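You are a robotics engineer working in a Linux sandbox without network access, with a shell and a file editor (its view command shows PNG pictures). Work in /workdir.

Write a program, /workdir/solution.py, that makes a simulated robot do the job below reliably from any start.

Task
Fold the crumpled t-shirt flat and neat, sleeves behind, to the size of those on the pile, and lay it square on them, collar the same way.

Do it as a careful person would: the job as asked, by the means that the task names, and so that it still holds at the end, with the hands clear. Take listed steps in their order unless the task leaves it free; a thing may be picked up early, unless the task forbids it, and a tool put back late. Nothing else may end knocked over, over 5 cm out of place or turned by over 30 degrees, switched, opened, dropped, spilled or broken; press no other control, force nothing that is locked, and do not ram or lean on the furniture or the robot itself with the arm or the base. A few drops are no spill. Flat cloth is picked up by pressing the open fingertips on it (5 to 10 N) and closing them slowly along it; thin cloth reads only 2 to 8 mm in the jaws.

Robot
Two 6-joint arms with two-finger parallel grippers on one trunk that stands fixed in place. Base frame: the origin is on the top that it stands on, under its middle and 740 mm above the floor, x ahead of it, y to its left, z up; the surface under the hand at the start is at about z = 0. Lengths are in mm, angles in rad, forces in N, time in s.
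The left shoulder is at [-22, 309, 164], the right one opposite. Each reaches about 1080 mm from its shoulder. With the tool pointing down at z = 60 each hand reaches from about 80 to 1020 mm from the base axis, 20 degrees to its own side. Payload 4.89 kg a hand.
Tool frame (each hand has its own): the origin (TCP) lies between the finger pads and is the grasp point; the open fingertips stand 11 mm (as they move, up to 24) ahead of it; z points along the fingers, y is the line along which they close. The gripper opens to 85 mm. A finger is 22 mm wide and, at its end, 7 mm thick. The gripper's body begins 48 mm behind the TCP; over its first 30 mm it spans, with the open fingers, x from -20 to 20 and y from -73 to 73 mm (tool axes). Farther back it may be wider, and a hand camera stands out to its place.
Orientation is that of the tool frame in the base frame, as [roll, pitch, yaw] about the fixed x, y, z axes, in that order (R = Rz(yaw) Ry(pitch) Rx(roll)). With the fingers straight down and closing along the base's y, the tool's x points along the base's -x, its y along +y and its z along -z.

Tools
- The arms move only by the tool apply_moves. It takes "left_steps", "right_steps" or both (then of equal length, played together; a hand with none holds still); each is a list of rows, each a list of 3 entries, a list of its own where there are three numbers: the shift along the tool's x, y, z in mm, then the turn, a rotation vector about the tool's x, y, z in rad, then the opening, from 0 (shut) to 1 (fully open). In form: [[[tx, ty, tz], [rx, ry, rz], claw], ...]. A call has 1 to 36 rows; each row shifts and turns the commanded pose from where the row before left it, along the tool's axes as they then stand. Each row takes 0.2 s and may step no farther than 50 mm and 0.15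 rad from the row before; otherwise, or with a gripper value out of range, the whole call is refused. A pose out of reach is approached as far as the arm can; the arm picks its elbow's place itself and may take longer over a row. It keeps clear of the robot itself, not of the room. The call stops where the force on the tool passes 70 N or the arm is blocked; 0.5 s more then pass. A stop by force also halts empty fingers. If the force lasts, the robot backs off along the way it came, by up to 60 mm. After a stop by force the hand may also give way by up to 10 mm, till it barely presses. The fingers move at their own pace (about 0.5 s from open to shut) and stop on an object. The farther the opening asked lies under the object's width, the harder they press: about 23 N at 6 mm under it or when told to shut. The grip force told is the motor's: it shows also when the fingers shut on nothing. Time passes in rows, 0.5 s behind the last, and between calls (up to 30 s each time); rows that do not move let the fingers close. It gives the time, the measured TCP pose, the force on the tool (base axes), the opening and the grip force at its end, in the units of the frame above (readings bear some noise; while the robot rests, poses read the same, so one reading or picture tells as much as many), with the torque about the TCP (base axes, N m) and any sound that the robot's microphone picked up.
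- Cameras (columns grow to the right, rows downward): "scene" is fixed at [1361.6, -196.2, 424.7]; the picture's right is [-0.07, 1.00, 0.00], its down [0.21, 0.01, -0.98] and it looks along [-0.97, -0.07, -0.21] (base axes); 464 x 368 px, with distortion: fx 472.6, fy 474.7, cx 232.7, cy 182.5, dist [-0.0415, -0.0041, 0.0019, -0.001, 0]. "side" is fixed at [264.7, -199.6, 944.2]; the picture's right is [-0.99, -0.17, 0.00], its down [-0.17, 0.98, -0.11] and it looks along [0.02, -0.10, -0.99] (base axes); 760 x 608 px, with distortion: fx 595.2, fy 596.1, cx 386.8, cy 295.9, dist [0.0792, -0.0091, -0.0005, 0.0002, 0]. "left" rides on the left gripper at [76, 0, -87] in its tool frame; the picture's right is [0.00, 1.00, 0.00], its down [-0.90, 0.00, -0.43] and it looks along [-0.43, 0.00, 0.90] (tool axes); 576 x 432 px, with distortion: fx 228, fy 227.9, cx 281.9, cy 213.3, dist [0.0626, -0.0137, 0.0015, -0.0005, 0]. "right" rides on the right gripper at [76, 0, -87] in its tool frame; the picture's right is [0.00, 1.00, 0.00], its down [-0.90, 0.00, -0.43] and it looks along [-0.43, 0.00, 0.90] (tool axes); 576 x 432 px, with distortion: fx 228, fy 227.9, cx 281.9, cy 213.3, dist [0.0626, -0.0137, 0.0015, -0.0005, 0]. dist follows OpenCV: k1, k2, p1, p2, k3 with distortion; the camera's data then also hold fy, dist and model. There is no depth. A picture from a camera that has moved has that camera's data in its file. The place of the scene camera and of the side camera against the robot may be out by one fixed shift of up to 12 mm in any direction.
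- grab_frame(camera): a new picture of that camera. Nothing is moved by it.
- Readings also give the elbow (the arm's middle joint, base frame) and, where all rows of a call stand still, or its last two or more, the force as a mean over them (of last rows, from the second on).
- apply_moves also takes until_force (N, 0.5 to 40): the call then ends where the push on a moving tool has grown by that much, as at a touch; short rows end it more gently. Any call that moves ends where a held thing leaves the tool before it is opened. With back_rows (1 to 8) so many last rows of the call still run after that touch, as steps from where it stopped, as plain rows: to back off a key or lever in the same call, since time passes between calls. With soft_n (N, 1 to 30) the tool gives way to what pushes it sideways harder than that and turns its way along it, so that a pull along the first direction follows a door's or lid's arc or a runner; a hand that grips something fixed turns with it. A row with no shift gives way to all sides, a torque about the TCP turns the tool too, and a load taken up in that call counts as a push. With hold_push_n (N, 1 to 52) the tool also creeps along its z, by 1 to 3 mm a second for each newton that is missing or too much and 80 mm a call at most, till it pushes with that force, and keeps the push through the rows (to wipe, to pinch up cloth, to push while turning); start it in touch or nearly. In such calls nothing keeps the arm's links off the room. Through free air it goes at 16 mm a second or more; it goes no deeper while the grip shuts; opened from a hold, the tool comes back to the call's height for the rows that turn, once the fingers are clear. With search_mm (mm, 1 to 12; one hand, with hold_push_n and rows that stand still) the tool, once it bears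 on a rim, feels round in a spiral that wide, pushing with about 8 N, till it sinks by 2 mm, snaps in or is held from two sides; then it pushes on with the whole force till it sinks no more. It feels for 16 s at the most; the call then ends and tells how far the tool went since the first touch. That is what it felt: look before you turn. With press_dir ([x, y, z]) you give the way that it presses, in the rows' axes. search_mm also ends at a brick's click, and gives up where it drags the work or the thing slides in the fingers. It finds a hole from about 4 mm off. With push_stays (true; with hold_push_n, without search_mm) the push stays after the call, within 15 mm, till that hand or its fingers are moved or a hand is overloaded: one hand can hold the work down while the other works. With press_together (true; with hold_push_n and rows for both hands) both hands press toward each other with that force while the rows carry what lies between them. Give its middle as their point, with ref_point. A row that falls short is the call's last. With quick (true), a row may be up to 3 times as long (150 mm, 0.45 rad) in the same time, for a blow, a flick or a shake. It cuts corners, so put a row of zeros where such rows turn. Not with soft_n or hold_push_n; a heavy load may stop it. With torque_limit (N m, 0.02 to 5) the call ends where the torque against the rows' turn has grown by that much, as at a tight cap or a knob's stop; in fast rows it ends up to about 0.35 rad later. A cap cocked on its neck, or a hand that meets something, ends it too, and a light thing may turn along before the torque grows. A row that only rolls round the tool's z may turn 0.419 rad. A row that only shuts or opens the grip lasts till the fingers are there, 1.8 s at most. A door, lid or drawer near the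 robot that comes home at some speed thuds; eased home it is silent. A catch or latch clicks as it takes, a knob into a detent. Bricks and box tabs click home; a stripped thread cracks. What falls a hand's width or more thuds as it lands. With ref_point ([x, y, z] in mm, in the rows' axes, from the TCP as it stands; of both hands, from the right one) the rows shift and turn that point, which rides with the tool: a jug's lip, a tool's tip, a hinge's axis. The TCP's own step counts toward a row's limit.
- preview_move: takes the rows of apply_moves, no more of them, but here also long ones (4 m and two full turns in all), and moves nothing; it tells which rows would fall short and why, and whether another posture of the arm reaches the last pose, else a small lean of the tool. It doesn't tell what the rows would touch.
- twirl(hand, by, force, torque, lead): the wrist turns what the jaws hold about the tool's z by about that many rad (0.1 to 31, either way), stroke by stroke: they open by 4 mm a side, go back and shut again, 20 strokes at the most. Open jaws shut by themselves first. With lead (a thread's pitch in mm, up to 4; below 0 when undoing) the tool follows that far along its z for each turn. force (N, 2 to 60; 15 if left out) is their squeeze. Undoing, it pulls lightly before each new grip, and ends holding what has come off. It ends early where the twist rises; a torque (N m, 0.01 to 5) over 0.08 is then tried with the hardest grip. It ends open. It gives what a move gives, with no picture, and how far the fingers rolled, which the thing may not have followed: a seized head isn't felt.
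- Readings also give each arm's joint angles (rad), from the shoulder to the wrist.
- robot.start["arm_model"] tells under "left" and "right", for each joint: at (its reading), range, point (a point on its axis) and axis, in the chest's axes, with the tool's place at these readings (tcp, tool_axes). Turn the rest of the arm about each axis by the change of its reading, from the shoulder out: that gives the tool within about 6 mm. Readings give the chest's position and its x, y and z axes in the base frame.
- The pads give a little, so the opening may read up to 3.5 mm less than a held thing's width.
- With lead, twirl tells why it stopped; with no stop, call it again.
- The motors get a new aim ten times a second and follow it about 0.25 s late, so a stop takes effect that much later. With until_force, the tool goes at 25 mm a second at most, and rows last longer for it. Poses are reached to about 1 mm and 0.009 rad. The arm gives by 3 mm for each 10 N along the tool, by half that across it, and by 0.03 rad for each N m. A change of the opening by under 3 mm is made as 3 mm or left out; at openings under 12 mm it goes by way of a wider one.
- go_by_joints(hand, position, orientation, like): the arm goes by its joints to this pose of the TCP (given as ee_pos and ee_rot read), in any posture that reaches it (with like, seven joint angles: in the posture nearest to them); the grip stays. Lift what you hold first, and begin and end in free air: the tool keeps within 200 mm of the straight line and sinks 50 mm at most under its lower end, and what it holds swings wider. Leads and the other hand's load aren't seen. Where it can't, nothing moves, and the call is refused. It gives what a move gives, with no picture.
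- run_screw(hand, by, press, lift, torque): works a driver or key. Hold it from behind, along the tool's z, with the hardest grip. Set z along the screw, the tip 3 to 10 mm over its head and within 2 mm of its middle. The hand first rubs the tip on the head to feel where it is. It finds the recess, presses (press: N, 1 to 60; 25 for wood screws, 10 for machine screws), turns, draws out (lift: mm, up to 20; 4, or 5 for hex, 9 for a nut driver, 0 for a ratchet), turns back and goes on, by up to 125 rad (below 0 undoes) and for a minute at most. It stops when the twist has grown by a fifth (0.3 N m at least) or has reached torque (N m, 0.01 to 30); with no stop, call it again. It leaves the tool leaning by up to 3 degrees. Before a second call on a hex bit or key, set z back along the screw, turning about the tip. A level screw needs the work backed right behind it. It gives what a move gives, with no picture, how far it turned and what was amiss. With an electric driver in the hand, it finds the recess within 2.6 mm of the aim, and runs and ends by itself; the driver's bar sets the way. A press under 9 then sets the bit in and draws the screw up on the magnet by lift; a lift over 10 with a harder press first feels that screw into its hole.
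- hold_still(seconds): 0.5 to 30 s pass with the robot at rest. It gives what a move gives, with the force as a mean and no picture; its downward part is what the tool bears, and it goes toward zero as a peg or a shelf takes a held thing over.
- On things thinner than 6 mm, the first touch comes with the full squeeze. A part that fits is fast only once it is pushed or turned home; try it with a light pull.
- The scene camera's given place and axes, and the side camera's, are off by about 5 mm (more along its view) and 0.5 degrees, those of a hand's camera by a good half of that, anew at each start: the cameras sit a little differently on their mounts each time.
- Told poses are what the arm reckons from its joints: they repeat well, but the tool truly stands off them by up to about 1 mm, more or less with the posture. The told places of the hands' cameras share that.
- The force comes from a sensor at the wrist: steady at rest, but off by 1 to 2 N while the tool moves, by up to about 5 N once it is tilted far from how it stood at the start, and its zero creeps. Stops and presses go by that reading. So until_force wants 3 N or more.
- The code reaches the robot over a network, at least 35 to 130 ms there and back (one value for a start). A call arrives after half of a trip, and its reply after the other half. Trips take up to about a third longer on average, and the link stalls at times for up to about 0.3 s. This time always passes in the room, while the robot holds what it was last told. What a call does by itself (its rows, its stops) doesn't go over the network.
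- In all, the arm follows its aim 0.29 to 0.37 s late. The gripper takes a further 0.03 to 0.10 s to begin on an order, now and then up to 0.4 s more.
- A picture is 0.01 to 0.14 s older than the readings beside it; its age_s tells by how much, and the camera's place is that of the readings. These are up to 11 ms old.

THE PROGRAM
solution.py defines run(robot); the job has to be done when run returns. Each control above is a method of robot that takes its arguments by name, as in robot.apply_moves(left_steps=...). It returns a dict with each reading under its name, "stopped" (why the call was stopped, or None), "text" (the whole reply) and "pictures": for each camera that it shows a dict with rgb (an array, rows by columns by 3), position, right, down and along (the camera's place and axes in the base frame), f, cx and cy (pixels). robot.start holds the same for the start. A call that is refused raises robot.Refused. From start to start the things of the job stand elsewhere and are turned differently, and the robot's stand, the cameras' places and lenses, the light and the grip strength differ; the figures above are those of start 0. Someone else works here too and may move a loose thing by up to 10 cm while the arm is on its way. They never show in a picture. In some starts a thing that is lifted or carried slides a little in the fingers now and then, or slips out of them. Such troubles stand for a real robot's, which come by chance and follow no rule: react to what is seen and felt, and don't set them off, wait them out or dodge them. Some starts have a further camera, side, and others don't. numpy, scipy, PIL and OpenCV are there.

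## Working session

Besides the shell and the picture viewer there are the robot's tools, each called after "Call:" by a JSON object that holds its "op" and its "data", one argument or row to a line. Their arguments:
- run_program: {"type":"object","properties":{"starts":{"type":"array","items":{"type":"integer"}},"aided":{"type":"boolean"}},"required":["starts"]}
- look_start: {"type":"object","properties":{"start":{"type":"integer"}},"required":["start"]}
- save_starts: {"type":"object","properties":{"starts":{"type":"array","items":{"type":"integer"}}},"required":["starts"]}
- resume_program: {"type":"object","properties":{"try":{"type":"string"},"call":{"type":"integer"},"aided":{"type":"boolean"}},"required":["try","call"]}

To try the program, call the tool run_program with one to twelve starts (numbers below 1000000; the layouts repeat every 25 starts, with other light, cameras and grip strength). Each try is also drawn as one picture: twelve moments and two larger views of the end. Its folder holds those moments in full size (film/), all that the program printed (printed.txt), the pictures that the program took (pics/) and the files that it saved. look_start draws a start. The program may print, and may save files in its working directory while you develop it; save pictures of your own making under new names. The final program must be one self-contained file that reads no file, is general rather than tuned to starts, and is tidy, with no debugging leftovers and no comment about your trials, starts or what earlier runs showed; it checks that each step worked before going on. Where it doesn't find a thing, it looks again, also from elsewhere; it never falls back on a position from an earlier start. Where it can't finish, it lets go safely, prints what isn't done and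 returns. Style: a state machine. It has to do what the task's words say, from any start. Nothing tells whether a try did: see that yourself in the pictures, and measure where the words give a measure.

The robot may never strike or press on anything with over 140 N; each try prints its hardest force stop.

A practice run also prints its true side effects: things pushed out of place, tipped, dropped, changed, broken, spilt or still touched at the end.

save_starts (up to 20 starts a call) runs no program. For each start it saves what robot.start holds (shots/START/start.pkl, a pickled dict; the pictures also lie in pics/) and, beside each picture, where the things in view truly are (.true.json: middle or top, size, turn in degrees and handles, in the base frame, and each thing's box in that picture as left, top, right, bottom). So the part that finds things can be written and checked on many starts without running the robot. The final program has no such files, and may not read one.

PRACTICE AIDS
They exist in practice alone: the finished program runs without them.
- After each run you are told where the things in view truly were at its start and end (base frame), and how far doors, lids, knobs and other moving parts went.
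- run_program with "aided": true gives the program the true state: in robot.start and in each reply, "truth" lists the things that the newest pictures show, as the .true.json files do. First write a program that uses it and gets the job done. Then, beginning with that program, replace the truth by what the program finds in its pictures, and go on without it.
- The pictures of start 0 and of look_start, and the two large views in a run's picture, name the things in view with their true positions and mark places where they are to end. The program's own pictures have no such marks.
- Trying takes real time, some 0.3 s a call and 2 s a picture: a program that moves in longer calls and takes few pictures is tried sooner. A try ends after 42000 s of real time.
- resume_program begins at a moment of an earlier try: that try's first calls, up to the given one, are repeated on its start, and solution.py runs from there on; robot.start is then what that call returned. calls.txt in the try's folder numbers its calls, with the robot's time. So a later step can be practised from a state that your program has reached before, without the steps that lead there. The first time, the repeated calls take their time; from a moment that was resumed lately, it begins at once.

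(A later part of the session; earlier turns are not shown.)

```bash
cd /workdir; cat tools/mock.py; cat tools/cl/cloth.py; cat tools/cl/n1.py
```

```text
"""Stand-in for the robot: kinematics, clearances and a paper-like cloth."""
import sys,pickle,json,os,numpy as np,importlib.util,cv2,math
sys.path.insert(0,'/workdir/tools')
from kin import Kin
from scipy.spatial.transform import Rotation as Rot
from scipy.spatial import cKDTree
SIDE=np.array([(0,17),(45,12),(78,0),(93,18),(206,68),(365,185),(277,307),(236,283),(236,660)],float)
POLY=np.r_[SIDE,SIDE[:0:-1]*[-1,1]]
G=np.stack(np.meshgrid(np.arange(-366,367,3.),np.arange(0,661,3.)),-1).reshape(-1,2)
G=G[[cv2.pointPolygonTest(POLY.astype('f4'),tuple(map(float,p)),False)>=0 for p in G]]
def nrm(v): return v/np.linalg.norm(v)
class Mock:
    class Refused(Exception): pass
    def __init__(s,n,m):
        d=pickle.load(open(f'/workdir/shots/{n}/start.pkl','rb')); s.start=d; s.m=m; s.rng=np.random.default_rng(n)
        d['truth']=json.load(open(f'/workdir/shots/{n}/pics/000_side.true.json'))['things']
        s.K={h:Kin(d['arm_model'][h],np.array(d['chest position'])) for h in('left','right')}
        s.q={h:s.K[h].at.copy() for h in s.K}; s.p={h:np.array(d[h+'_ee_pos']) for h in s.K}; s.R={h:Rot.from_euler('xyz',d[h+'_ee_rot']).as_matrix() for h in s.K}
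        s.w={h:85. for h in s.K}; s.t=0; s.arms={h:m.Arm(h,d) for h in s.K}
        t=[t for t in d['truth'] if 'neck' in t][0]
        s.P=np.array(t['centre'][:2])+(G-[0,330])*[.5,.55]; s.hold={}; s.top={}; s.w0={}; s.face=0; s.pile=np.array([161,244 if n%25 in(9,20) else 294.]); s.f={h:np.zeros(3) for h in s.K}
    def rep(s,stopped=None):
        r={'stopped':stopped,'text':'','time':round(s.t,1),'pictures':{}}
        for h in s.K:
            r[h+'_ee_pos']=s.p[h].round(1).tolist(); r[h+'_ee_rot']=Rot.from_matrix(s.R[h]).as_euler('xyz').tolist()
            q=s.q[h]; r[h+'_joint angles']=[q[0],q[1],0,*q[2:]]; r[h+'_contact_force']=s.f[h].tolist(); r[h+'_width']=s.w[h]
        return r
    def cloth(s):
        hs=list(s.hold)
        if len(hs)==1 and s.top[hs[0]]>700:
            h=hs[0]; d=np.linalg.norm(G-G[s.hold[h]],axis=1); e=G[d.argmax()]-G[s.hold[h]]; c=(G-G[s.hold[h]])@nrm(e[::-1]*[1,-1])
            s.P=s.p[h][:2]+np.c_[c*0.22+(h=='left')*0.3*np.maximum(d-s.p[h][2],0),(20-np.maximum(d-s.p[h][2]+40,0)*0.97)*(1 if h=='left' else -1)]; s.face=0; s.far=d.argmax()
        if len(hs)==2:
            a,b=G[s.hold['left']],G[s.hold['right']]; A,B=s.p['left'][:2],s.p['right'][:2]
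            T=max(0,np.linalg.norm(A-B)-np.linalg.norm(a-b)+20)*0.15; u=np.r_[nrm(A-B),0]; s.f={'left':-T*u,'right':T*u}
            e=nrm(a-b+1e-6); E=nrm(A-B); c=(G-b)@(e[::-1]*[1,-1])
            tag=s.dev.tag; U=np.where(abs(G[:,0])>140,np.sign(G[:,0])*280-G[:,0],G[:,0]); n=E[::-1]*[1,-1]
            if tag in('stack','restack'):
                s.f={h:np.zeros(3) for h in s.K}
                s.P=(A+B)/2+np.outer(np.where(G[:,1]<363,G[:,1],np.maximum(726-G[:,1],100))-61,n)+np.outer(U,E); s.face=1
            elif tag=='fold_across':
                s.f={h:np.zeros(3) for h in s.K}
                if s.p['left'][2]>200:
                    s.tip=np.array([(A+B)[0]/2-25,-300.]); s.P=s.tip+np.c_[U,np.minimum(G[:,1],450)]
                elif hasattr(s,'tip'): s.P=s.tip+np.c_[U,np.where(G[:,1]<352,G[:,1],np.maximum(704-G[:,1],55))]
            elif tag=='spread' and min(s.top.values())>400:
                if s.w0.get('laid'): pass
                else:
                    s.P=(A+B)/2+np.outer((G-(a+b)/2)@e,E)+np.outer(abs(c)-26*(abs(c)>0),n); s.face=-np.sign(a[0])
                    if s.p['left'][2]<60: s.w0={'laid':1,'B':B.copy(),'P':s.P.copy()}
            elif tag=='fold_far_side' and min(s.top.values())>45:
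                g=nrm(np.array([s.P0[G[:,0]==0][-1]-s.P0[G[:,0]==0][0]])[0]); n=g[::-1]*[1,-1]
                mid=(s.at+B)/2@n-11; d=s.P0@n-mid; s.P=s.P0-2*np.outer(np.maximum(d,0),n)
        else: s.f={h:np.zeros(3) for h in s.K}; s.w0={}
    def apply_moves(s,**kw):
        k=3 if kw.get('quick') else 1
        ns=[len(kw[h+'_steps']) for h in s.K if h+'_steps' in kw]; assert len(set(ns))==1 and 1<=ns[0]<=36
        s.t+=0.2*ns[0]+0.8+(1 if 'hold_push_n' in kw else 0)
        bad={h:[] for h in s.K}; near=(999,); pole=(999,); back=(999,); stopped=None
        for i in range(ns[0]):
            for h in s.K:
                if h+'_steps' not in kw: continue
                d,rv,o=kw[h+'_steps'][i]
                assert np.linalg.norm(d)<=50*k+1e-6 and np.linalg.norm(rv)<=0.15*k and 0<=o<=1,(d,rv,o)
                s.p[h]=s.p[h]+s.R[h]@d; s.R[h]=s.R[h]@Rot.from_rotvec(rv).as_matrix()
                if o>0: s.hold.pop(h,None)
                elif 'hold_push_n' in kw:
                    dd=np.linalg.norm(s.P-s.p[h][:2],axis=1)
                    if dd.min()<10:
                        c=np.flatnonzero(dd<dd.min()+2.5); s.hold[h]=c[np.argmin(abs(G[c,0]))]; s.top[h]=0; s.at=s.p['right'][:2].copy(); s.P0=s.P.copy()
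                        nr=lambda u,v:np.linalg.norm(G-[u,v],axis=1).argmin()
                        if s.dev.tag=='draw_out' and h=='left': s.sg=s.rng.choice([-1,1]); s.hold[h]=nr(s.sg*222,520)
                        if s.dev.tag=='take_tail': s.hold[h]=nr(-s.sg*330,205) if h=='right' else nr(*(G[s.far]*0.97+[0,10]))
                        for kk in s.top: s.top[kk]=0
                s.w[h]=round(o*85,1) if o>0 else (8.0 if s.dev.tag in('take_hem','take_packet') else 3.0)*(h in s.hold)
                if h in s.hold: s.top[h]=max(s.top[h],s.p[h][2])
                s.q[h],e=s.K[h].ik(s.p[h],s.R[h],s.q[h])
                W=s.p[h]-242*s.R[h][:,2]; rr=np.linalg.norm((W-s.K[h].pt[0])[:2])
                if e>2 or rr<np.interp(s.p[h][2],[300,600],[258,170]) or abs(np.sin(s.q[h][4]))<0.25: bad[h].append((s.p[h].round().tolist(),round(e),round(rr),s.q[h].round(2).tolist()))
                if 'until_force' in kw and s.p[h][2]<59: stopped='touch'
            r=s.rep()
            for a in s.arms.values(): a.read(r)
            L={h:a.limbs() for h,a in s.arms.items()}
            near=min(near,(round(s.m.clearance(L['left'],L['right'])),i,s.p['left'].round().tolist(),s.p['right'].round().tolist()))
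            for h in L: pole=min(pole,(round(s.m.clearance(L[h],[(np.array([0,0,0.]),np.array([0,0,60.]),45),(np.array([-60,0,105.]),np.array([45,0,105.]),33),(np.array([0,0,100.]),np.array([-120,0,800.]),18)])),h,s.p[h].round().tolist()))
            for h in L: back=min(back,(round(min(min(a[0],b[0])-r for a,b,r in L[h])),h,s.p[h].round().tolist()))
            if stopped: break
        s.cloth(); s.n=getattr(s,'n',0)+1
        for h in s.K:
            if bad[h]: print('  REACH',round(s.t),s.dev.tag,h,len(bad[h]),bad[h][0],bad[h][-1])
        if near[0]<40: print('  ARMS',round(s.t),s.dev.tag,near)
        if back[0]<-238: print('  BACK',round(s.t),s.dev.tag,back)
        if pole[0]<25: print('  POLE',round(s.t),s.dev.tag,pole)
        return s.rep(stopped)
    def grab_frame(s,camera):
        p=dict(s.start['pictures'][camera])
        if camera in s.K:
            R=s.R[camera]; p['position']=s.p[camera]+R@[76,0,-87]; p['right']=R@[0,1,0]; p['down']=R@[-.903,0,-.43]; p['along']=R@[-.43,0,.903]; p['dist']=np.zeros(5)
            v,u=np.mgrid[:432,:576]; ray=((u-p['cx'])/p['f'])[...,None]*p['right']+((v-p['cy'])/p.get('fy',p['f']))[...,None]*p['down']+p['along']
            def px(P): return np.round((np.asarray(P)[...,::-1]+[1200,400])/2).astype('i4')
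            tex=np.full((700,1100,3),(205,198,178),'u1'); m=np.zeros((700,1100),'u1'); q=np.clip(px(s.P),0,[1099,699]); m[q[:,1],q[:,0]]=1
            tex[cv2.morphologyEx(m,cv2.MORPH_CLOSE,np.ones((4,4),'u1'))>0]=(58,92,145)
            if s.face>0:
                q=np.clip(px(s.P[(abs(abs(G[:,0])-70)<45)&(abs(G[:,1]-200)<12)]),0,[1099,699]); m[:]=0; m[q[:,1],q[:,0]]=1; tex[cv2.dilate(m,np.ones((2,2),'u1'))>0]=(200,200,200)
            tex[475:]=(120,125,128)
            pl=np.zeros((700,1100),'u1'); cv2.fillPoly(pl,[px(s.pile+s.m.Outline(272,358).corners[:,::-1]+[6,0])],1)
            def hit(z):
                P=p['position']-ray*((p['position'][2]-z)/np.minimum(ray[...,2:],-1e-3)); return ((P[...,1]+1200)/2).astype('f4'),((P[...,0]+400)/2).astype('f4')
            p['rgb']=cv2.remap(tex,*hit(4),1,borderValue=(120,125,128)); p['rgb'][cv2.remap(pl,*hit(29),0)>0]=(58,92,145)
        r=s.rep(); r['pictures']={camera:p}
        t=dict([t for t in s.start['truth'] if 'neck' in t][0]); at=lambda u,v:[*s.P[np.linalg.norm(G-[u,v],axis=1).argmin()],5]
        t['own_corners']=[at(-230,655),at(230,655),at(360,185),at(-360,185)]; t['neck']=at(0,18); r['truth']=[t]; return r
    def preview_move(s,**kw): return {'text':'every row is in reach'}
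    def hold_still(s,seconds): s.t+=seconds; return s.rep()
if __name__=='__main__':
    spec=importlib.util.spec_from_file_location('solution','/workdir/solution.py'); m=importlib.util.module_from_spec(spec); spec.loader.exec_module(m)
    for n in sys.argv[1:]:
        os.system(f'rm -rf /tmp/mock{n}; mkdir -p /tmp/mock{n}'); os.chdir(f'/tmp/mock{n}')
        r=Mock(int(n),m); r.dev=type('D',(),{'tag':''})
        if hasattr(m,'DevRobot'):
            init=getattr(m,'_init',m.DevRobot.__init__); m._init=init
            def new(self,robot): init(self,robot); robot.dev=self
            m.DevRobot.__init__=new
        m.run(r); print('start',n,'sim time',round(r.t))
# A small cloth model (one sheet standing for the shirt's two plies), mm / s / unit areal mass.
import os; os.environ['OMP_NUM_THREADS']='1'; os.environ['OPENBLAS_NUM_THREADS']='1'
import numpy as np, cv2, math, pickle, copy
import scipy.sparse as sp
from scipy.spatial import Delaunay, cKDTree
from scipy.spatial.transform import Rotation as Rot
SIDE=np.array([(0,17),(45,12),(78,0),(93,18),(206,68),(365,185),(277,307),(236,283),(236,660)],float)
OUT=np.r_[SIDE,SIDE[:0:-1]*[-1,1]]
def top(u): return float(np.interp(abs(u),SIDE[:6,0],SIDE[:6,1]))
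G=9810.
def cross(a,b):
    return np.stack([a[:,1]*b[:,2]-a[:,2]*b[:,1],a[:,2]*b[:,0]-a[:,0]*b[:,2],a[:,0]*b[:,1]-a[:,1]*b[:,0]],1)
def dot(a,b): return np.einsum('ij,ij->i',a,b)
def mesh(h,seed=0):
    poly=OUT.astype(np.float32); n=round(236/h); du=236/n; dv=660/round(660/h)
    pts=[]
    for a,b in zip(OUT,np.roll(OUT,-1,0)):
        L=np.linalg.norm(b-a)
        if abs(a[0])==236 and a[0]==b[0]:
            pts+= [a]+[(a[0],v) for v in np.arange(660-dv,283+0.55*dv,-dv)]
        elif a[1]==660 and b[1]==660: pts+=list(np.linspace(a,b,2*n+1)[:-1])
        else: pts+=list(np.linspace(a,b,max(1,round(L/h))+1)[:-1])
    for u in np.arange(-20,21)*du:
        for v in np.arange(660,0,-dv):
            if cv2.pointPolygonTest(poly,(float(u),float(v)),True)>0.62*h: pts.append((u,v))
    P=np.array(pts,float); rng=np.random.default_rng(seed)
    T=Delaunay(P+rng.normal(0,0.01,P.shape)).simplices
    e1,e2=P[T[:,1]]-P[T[:,0]],P[T[:,2]]-P[T[:,0]]; A=(e1[:,0]*e2[:,1]-e1[:,1]*e2[:,0])/2
    T[A<0]=T[A<0][:,::-1]
    ok=np.array([cv2.pointPolygonTest(poly,tuple(map(float,c)),True)>1 for c in P[T].mean(1)])&(np.abs(A)>20)
    return P,T[ok],np.abs(A[ok])
class Cloth:
    def __init__(s,h=21.5,Lg=14.,th=4.,mu=0.7,mut=0.5,Y=6e8,diag=0.35,drag=3.0,seed=0):
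        s.uv,s.T,A=mesh(h,seed); N=s.N=len(s.uv); s.th,s.mu,s.mut,s.drag,s.h=th,mu,mut,drag,h
        s.m=np.bincount(s.T.ravel(),np.repeat(A/3,3),N); s.w=s.m.copy(); s.m=np.maximum(s.m,0.8*h*h)
        ed={}
        for t,(a,b,c) in enumerate(s.T):
            for i,j,k in((a,b,c),(b,c,a),(c,a,b)): ed.setdefault((min(i,j),max(i,j)),[]).append((i,j,k,t))
        E=np.array(list(ed)); s.E=E; n=len(E)
        s.D=sp.csr_matrix((np.tile([1.,-1.],n),E.ravel(),np.arange(0,2*n+1,2)),(n,N)); s.Dt=s.D.T.tocsr()
        d=s.uv[E[:,0]]-s.uv[E[:,1]]; s.L=np.linalg.norm(d,axis=1)
        s.k=Y*np.where((np.abs(d).min(1)>0.6*h)&(s.L>1.25*h),diag,1.0)
        H=[(v[0][0],v[0][1],v[0][2],v[1][2],A[v[0][3]]+A[v[1][3]]) for v in ed.values() if len(v)==2]
        s.H=np.array([x[:4] for x in H]); l=np.linalg.norm(s.uv[s.H[:,0]]-s.uv[s.H[:,1]],axis=1)
        s.kb=G*Lg**3*l*l/np.array([x[4] for x in H]); s.ang=np.zeros(len(H))
        nh=len(H); s.S=sp.csr_matrix((np.ones(4*nh),(s.H.T.ravel(),np.arange(4*nh))),(N,4*nh))
        s.cuv=s.uv[s.T].mean(1); s.v=np.zeros((N,3)); s.x=np.zeros((N,3)); s.dt=4.5e-4; s.t=0
        s.grips={}; s.boxes=[]; s.edge=550.; s.keys=np.zeros(0,int); s.slip=np.zeros((0,3)); s.sign=np.zeros(0); s.gs=np.zeros((N,3)); s.n=0
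        s.film=[]
    def place(s,origin,heading,face_up=True):
        """collar tips' middle at origin, v along heading; u>0 is the wearer's left"""
        a=np.array([math.cos(heading),math.sin(heading)]); b=np.array([-a[1],a[0]])*(1 if face_up else -1)
        s.x=np.c_[np.array(origin)+s.uv[:,1:]*a+s.uv[:,:1]*b,np.full(s.N,s.th/2)]; s.v[:]=0
    def bend(s):
        x=s.x; x0,x1,x2,x3=(x[s.H[:,k]] for k in range(4)); e=x1-x0; a=x2-x0; b=x3-x0
        n1=cross(e,a); n2=cross(b,e); l2=dot(e,e); l=np.sqrt(l2)
        th=np.arctan2(dot(cross(n1,n2),e)/l,dot(n1,n2)); th=s.ang+(th-s.ang+np.pi)%(2*np.pi)-np.pi; s.ang=th
        tq=s.kb*(th+np.sign(th)*12*np.maximum(np.abs(th)-2.9,0))*l
        f2=n1*(tq/np.maximum(dot(n1,n1),1e4))[:,None]; f3=n2*(tq/np.maximum(dot(n2,n2),1e4))[:,None]
        f1=-(f2*(dot(a,e)/l2)[:,None]+f3*(dot(b,e)/l2)[:,None])
        return s.S@np.concatenate([-f1-f2-f3,f1,f2,f3])
    def broad(s):
        c=s.x[s.T].mean(1); m=cKDTree(s.x).sparse_distance_matrix(cKDTree(c),s.h*0.8+13,output_type='ndarray')
        i,t=m['i'],m['j']; ok=np.linalg.norm(s.uv[i]-s.cuv[t],axis=1)>1.25*s.h; i,t=i[ok],t[ok]
        w,d,n=s.closest(i,t); ok=np.sqrt(dot(d,d))<s.th+11; s.ci,s.ct=i[ok],t[ok]
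    def closest(s,i,t):
        X=s.x[s.T]; e1=X[:,1]-X[:,0]; e2=X[:,2]-X[:,0]; n=cross(e1,e2); nn=dot(n,n)+1e-9
        g1=cross(e2,n)/nn[:,None]; g2=cross(n,e1)/nn[:,None]; n/=np.sqrt(nn)[:,None]
        r=s.x[i]-X[t,0]; b1=dot(r,g1[t]); b2=dot(r,g2[t]); w=np.maximum(np.c_[1-b1-b2,b1,b2],0); w/=w.sum(1)[:,None]
        return w,r-e1[t]*w[:,1:2]-e2[t]*w[:,2:3],n[t]
    def narrow(s):
        i,t=s.ci,s.ct; w,d,n=s.closest(i,t); dn=dot(d,n); side2=dot(d,d)-dn*dn
        ok=(np.abs(dn)<s.th+3)&(side2<9); i,t,w,n,dn=i[ok],t[ok],w[ok],n[ok],dn[ok]
        keys=i*100000+t; o=np.argsort(keys); keys,i,t,w,n,dn=keys[o],i[o],t[o],w[o],n[o],dn[o]
        sign=np.sign(dn); slip=np.zeros((len(i),3))
        if len(s.keys):
            p=np.minimum(np.searchsorted(s.keys,keys),len(s.keys)-1); hit=s.keys[p]==keys
            slip[hit]=s.slip[p[hit]]; hit&=np.abs(dn)<s.th; sign[hit]=s.sign[p[hit]]
        s.keys,s.slip,s.sign,s.cn=keys,slip,sign,n*sign[:,None]; k=len(i)
        s.C=sp.csr_matrix((np.c_[np.ones(k),-w].ravel(),np.c_[i,s.T[t]].ravel(),np.arange(0,4*k+1,4)),(k,s.N)); s.Ct=s.C.T.tocsr()
        load=np.bincount(np.c_[i,s.T[t]].ravel(),np.c_[np.ones(k),w].ravel(),s.N)
        s.kc=s.m[i]*6e5/np.maximum(1,np.maximum(load[i],(load[s.T[t]]*w).sum(1))/2.5)
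        s.off=s.C@s.x; s.off=dot(s.off,s.cn)-dn*sign
        # ground: table with a rounded front edge, and boxes with rounded rims
        x=s.x; R=22.; dx=np.maximum(x[:,0]-(s.edge-R),0); dz=np.maximum(x[:,2]+R,0); r=np.hypot(dx,dz)+1e-9
        dist=np.where(x[:,2]<-60,99,r-R); nrm=np.c_[dx/r,0*r,dz/r]; s.gmu=np.full(s.N,s.mut)
        for x0,x1,y0,y1,z in s.boxes:
            R=14.; q=np.c_[x[:,0]-np.clip(x[:,0],x0+R,x1-R),x[:,1]-np.clip(x[:,1],y0+R,y1-R),np.maximum(x[:,2]-z+R,0)]
            r=np.sqrt(dot(q,q))+1e-9; b=(r-R<dist); dist=np.where(b,r-R,dist); nrm[b]=(q/r[:,None])[b]; s.gmu[b]=s.mu
        s.gn=nrm; s.g0=dot(x,nrm)-dist+s.th/2
    def rub(s,slip,v,n,fn,k,mu):
        slip+=v*s.dt; slip-=n*dot(slip,n)[:,None]; f=np.sqrt(dot(slip,slip))*k+1e-9
        slip*=np.minimum(1,mu*fn/f)[:,None]; return n*fn[:,None]-slip*k[:,None]
    def step(s,targets):
        if s.n%40==0: s.broad()
        if s.n%8==0: s.narrow()
        if s.n%3==0: s.fb=s.bend(); s.fb[:,2]-=G*s.w
        s.n+=1; x,v,dt=s.x,s.v,s.dt
        d=s.D@x; l=np.sqrt(dot(d,d)); e=l-s.L; dv=s.D@v
        f=s.fb-s.Dt@(d*(s.k*np.where(e<0,0.25*e,e)/l)[:,None]+dv*4e3)
        if len(s.keys):
            cv=s.C@v; pen=s.th-(dot(s.C@x,s.cn)-s.off); fn=np.maximum(s.kc*(np.minimum(pen,4)-6e-4*dot(cv,s.cn)),0)*(pen>0)
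            f+=s.Ct@s.rub(s.slip,cv,s.cn,fn,s.kc*0.5,s.mu)
        kg=s.m*1e6; pen=s.g0-dot(x,s.gn); fn=np.maximum(kg*(np.minimum(pen,4)-6e-4*dot(v,s.gn)),0)*(pen>0)
        f+=s.rub(s.gs,v,s.gn,fn,kg*0.5,s.gmu)
        if getattr(s,'pad',None) is not None:
            p=s.pad; on=np.linalg.norm(x[:,:2]-p[:2],axis=1)<p[3]; pen=np.clip(x[:,2]-p[2],0,4)*on
            f[:,2]-=s.m*3e5*pen; f-=v*(s.m*200*(pen>0))[:,None]*[0.1,0.1,1]
        v+=f*(dt/s.m)[:,None]; v*=1-s.drag*dt
        for ids,goal in targets: v[ids]=(goal-x[ids])/dt*0.3
        x+=v*dt; s.t+=dt
    def pinch(s,name,place,ridge,opening=36.,layers=9):
        """ridge: heading of the ridge. The hand's place is its fingertips' height (z=0 on the table)."""
        R=Rot.from_euler('z',ridge).as_matrix(); q=(s.x-[*place[:2],0])@R
        ids=np.where((np.abs(q[:,0])<s.h*0.6)&(np.abs(q[:,1])<opening/2+s.h*0.25))[0]
        ids=ids[np.argsort(-s.x[ids,2])]; groups=[]
        for i in ids:
            for g in groups:
                if np.linalg.norm(s.uv[g]-s.uv[i],axis=1).min()<1.5*s.h: g.append(i); break
            else: groups.append([i])
        groups.sort(key=lambda g:-s.x[g,2].mean()); groups=groups[:layers]; ids=[]; loc=[]
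        z=float(s.x[groups[0],2].mean())
        for k,g in enumerate(groups):
            half=s.th/2+s.th*(len(groups)-1-k)
            for i in g:
                b=q[i,1]; ids.append(i); loc.append((q[i,0],np.sign(b)*min(abs(b),half),opening/2-max(abs(b)-half,0)-s.th*k-4))
        s.grips[name]=dict(ids=np.array(ids),loc=np.array(loc),start=s.x[ids].copy(),t0=s.t,pose=np.array([*place[:2],z,ridge,0,0.]))
        return [s.uv[g].mean(0).round().tolist() for g in groups]
    def goal(s,g):
        p=g['pose']; R=(Rot.from_rotvec([p[5],-p[4],0])*Rot.from_euler('z',p[3])).as_matrix()
        a=min(1,(s.t-g['t0'])/0.6); return g['start']*(1-a)+a*(p[:3]+g['loc']@R.T)
    def pat(s,x,y,z,r=25,top=130):
        for zz in np.r_[np.linspace(top,z,20),[z]*6,np.linspace(z,top,10)]: s.pad=np.array([x,y,zz,r]); s.wait(0.03)
        s.pad=None; s.wait(0.3)
    def wait(s,T): s.move({},T=T)
    def move(s,poses,speed=220.,T=None):
        a={n:s.grips[n]['pose'].copy() for n in poses}
        b={n:np.r_[p,a[n][len(p):]] for n,p in poses.items()}
        if T is None: T=max(0.1,max(np.linalg.norm((b[n]-a[n])[:3]) for n in a)/speed)
        k=max(1,round(T/s.dt/20))
        for j in range(k):
            g0={n:s.goal(g) for n,g in s.grips.items()}
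            for n in a: s.grips[n]['pose']=a[n]+(b[n]-a[n])*(j+1)/k
            s.t+=20*s.dt; g1={n:s.goal(g) for n,g in s.grips.items()}; s.t-=20*s.dt
            for i in range(20): s.step([(s.grips[n]['ids'],g0[n]+(g1[n]-g0[n])*(i+1)/20) for n in g0])
        assert np.isfinite(s.x).all()
    def release(s,*names):
        for n in names or list(s.grips): del s.grips[n]
    def at(s,u,v):
        i=np.argsort(np.linalg.norm(s.uv-[u,v],axis=1))[:3]; w=1/(np.linalg.norm(s.uv[i]-[u,v],axis=1)+1); return (s.x[i]*w[:,None]).sum(0)/w.sum()
    def draw(s,view='top',size=420,span=760,centre=None,label=''):
        R={'top':[[0,-1,0],[-1,0,0],[0,0,1]],'under':[[0,-1,0],[-1,0,0],[0,0,-1]],'front':[[0,1,0],[0,0,-1],[1,0,0]],'side':[[1,0,0],[0,0,-1],[0,-1,0]]}[view]
        R=np.array(R,float); c=(s.x.min(0)+s.x.max(0))/2 if centre is None else np.array(centre); k=size/span
        pr=lambda p:((np.asarray(p,float)-c)@R.T)*k+size/2
        P=pr(s.x); im=np.full((size,size,3),235,'u1'); zb=np.full((size,size),-1e9)
        X=s.x[s.T]; n=cross(X[:,1]-X[:,0],X[:,2]-X[:,0]); n/=np.linalg.norm(n,axis=1)[:,None]+1e-9; f=n@R[2]
        lit=0.45+0.55*np.abs(n@(R.T@[0.45,-0.35,0.82]))
        for t,(a,b,d) in enumerate(P[s.T]):
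            lo=np.maximum(np.floor(np.minimum(np.minimum(a,b),d)[:2]).astype(int),0); hi=np.minimum(np.ceil(np.maximum(np.maximum(a,b),d)[:2]).astype(int)+1,size)
            den=(b[0]-a[0])*(d[1]-a[1])-(d[0]-a[0])*(b[1]-a[1])
            if abs(den)<1e-6 or (hi<=lo).any(): continue
            yy,xx=np.mgrid[lo[1]:hi[1],lo[0]:hi[0]]; w1=((xx-a[0])*(d[1]-a[1])-(d[0]-a[0])*(yy-a[1]))/den; w2=((b[0]-a[0])*(yy-a[1])-(xx-a[0])*(b[1]-a[1]))/den
            z=a[2]+w1*(b[2]-a[2])+w2*(d[2]-a[2]); m=(w1>=0)&(w2>=0)&(w1+w2<=1)&(z>zb[yy,xx])
            u,v=s.cuv[t]; col=np.array((230,150,90) if f[t]<0 else (150,200,150),float)
            if abs(u)>236 or(abs(u)>206 and v<283): col=col*[0.8,0.8,1.5]
            if math.hypot(u,v)<90: col=col*0.7
            zb[yy[m],xx[m]]=z[m]; im[yy[m],xx[m]]=np.clip(col*lit[t],0,255)
        e=np.zeros_like(zb,bool); e[1:]|=np.abs(zb[1:]-zb[:-1])>2.5; e[:,1:]|=np.abs(zb[:,1:]-zb[:,:-1])>2.5; im[e]=im[e]//2
        for x0,x1,y0,y1,z in s.boxes:
            for zz in(0,z): cv2.polylines(im,[pr([(x0,y0,zz),(x1,y0,zz),(x1,y1,zz),(x0,y1,zz)])[:,:2].astype(np.int32)],True,(0,128,255),1)
        cv2.line(im,*[tuple(pr(p)[:2].astype(int).tolist()) for p in(((s.edge,-900,0),(s.edge,600,0)) if view!='side' else((0,0,0),(s.edge,0,0)))],(90,90,90),1)
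        for g in s.grips.values(): cv2.circle(im,tuple(pr(g['pose'][:3])[:2].astype(int).tolist()),4,(0,0,255),1)
        cv2.putText(im,label,(3,13),0,0.42,(0,0,200),1); return im
    def snap(s,*views,label='',**kw): s.film+=[s.draw(v,label=f'{label} {v} t={s.t:.1f}',**kw) for v in views]
def sheet(ims,cols,f='/workdir/view/a.png'):
    ims=ims+[ims[0]*0]*(-len(ims)%cols); cv2.imwrite(f,np.vstack([np.hstack(ims[i:i+cols]) for i in range(0,len(ims),cols)]))
from ex import *
def two(c,a,b,ridge,opening,grow=4):
    c.pinch('L',a,ridge,opening); c.pinch('R',b,ridge,opening); c.wait(0.7)
    return mover(c,grow)
def mover(c,grow=4):
    hs=np.linalg.norm((c.grips['L']['pose']-c.grips['R']['pose'])[:2])/2+grow
    return lambda x,y,z,sp=300: c.move({'L':(x,y+hs,z),'R':(x,y-hs,z)},sp)
def job(k):
    c=Cloth(Lg=(14,11)[k],mut=(0.5,0.42)[k]); c.place((520,-200),math.pi,True)
    mv=two(c,c.at(-205,89),c.at(205,89),Q,36)
    mv(480,-200,260); mv(605,-200,550,375); c.wait(0.8); mv(635,-200,470,350)
    mv(610,-200,230,350); mv(330,-200,200,260); mv(195,-200,400,260); c.wait(0.5); c.snap("side"); mv(215,-200,60); c.release(); c.wait(0.6); c.snap('top')
    print(k,'hem',c.at(-236,660).round(),c.at(0,660).round(),c.at(236,660).round())
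    mv=two(c,c.at(-215,639),c.at(215,639),Q,36)
    mv(500,-180,260); mv(605,-130,550,375); c.wait(0.8); mv(635,-130,470,350); c.snap('front',label='hem'); mv(615,-130,50,350); mv(250,-130,18,260); mv(150,-130,11,120); c.wait(0.6); c.release('L'); c.wait(1); c.snap('top')
    print(k,'hem',c.at(-236,660).round(),c.at(0,660).round(),c.at(236,660).round(),c.at(0,362).round())
    c.pinch('L',c.at(-215,362),Q,40); c.wait(0.7); c.release('R'); c.wait(0.5); c.pinch('R',c.at(215,362),Q,40); c.wait(0.7); mv=mover(c)
    mv(500,-160,260); mv(620,-250,430,375); c.wait(0.8); c.snap('front','side',label='cross'); mv(615,-250,50,350); mv(275,-250,18,260); mv(185,-250,11,120); c.wait(0.5); c.release(); c.wait(1); c.snap('top','under')
    print(k,c.x.min(0).round(),c.x.max(0).round(),c.at(-143,660).round(),c.at(0,17).round())
    f=c.film; c.film=[]; pickle.dump(c,open(f'/tmp/dbl{k}.pkl','wb')); return f
if __name__=='__main__':
    t=time.time(); sheet(sum(Pool(2).map(job,[0,1]),[]),4); print(time.time()-t)
```

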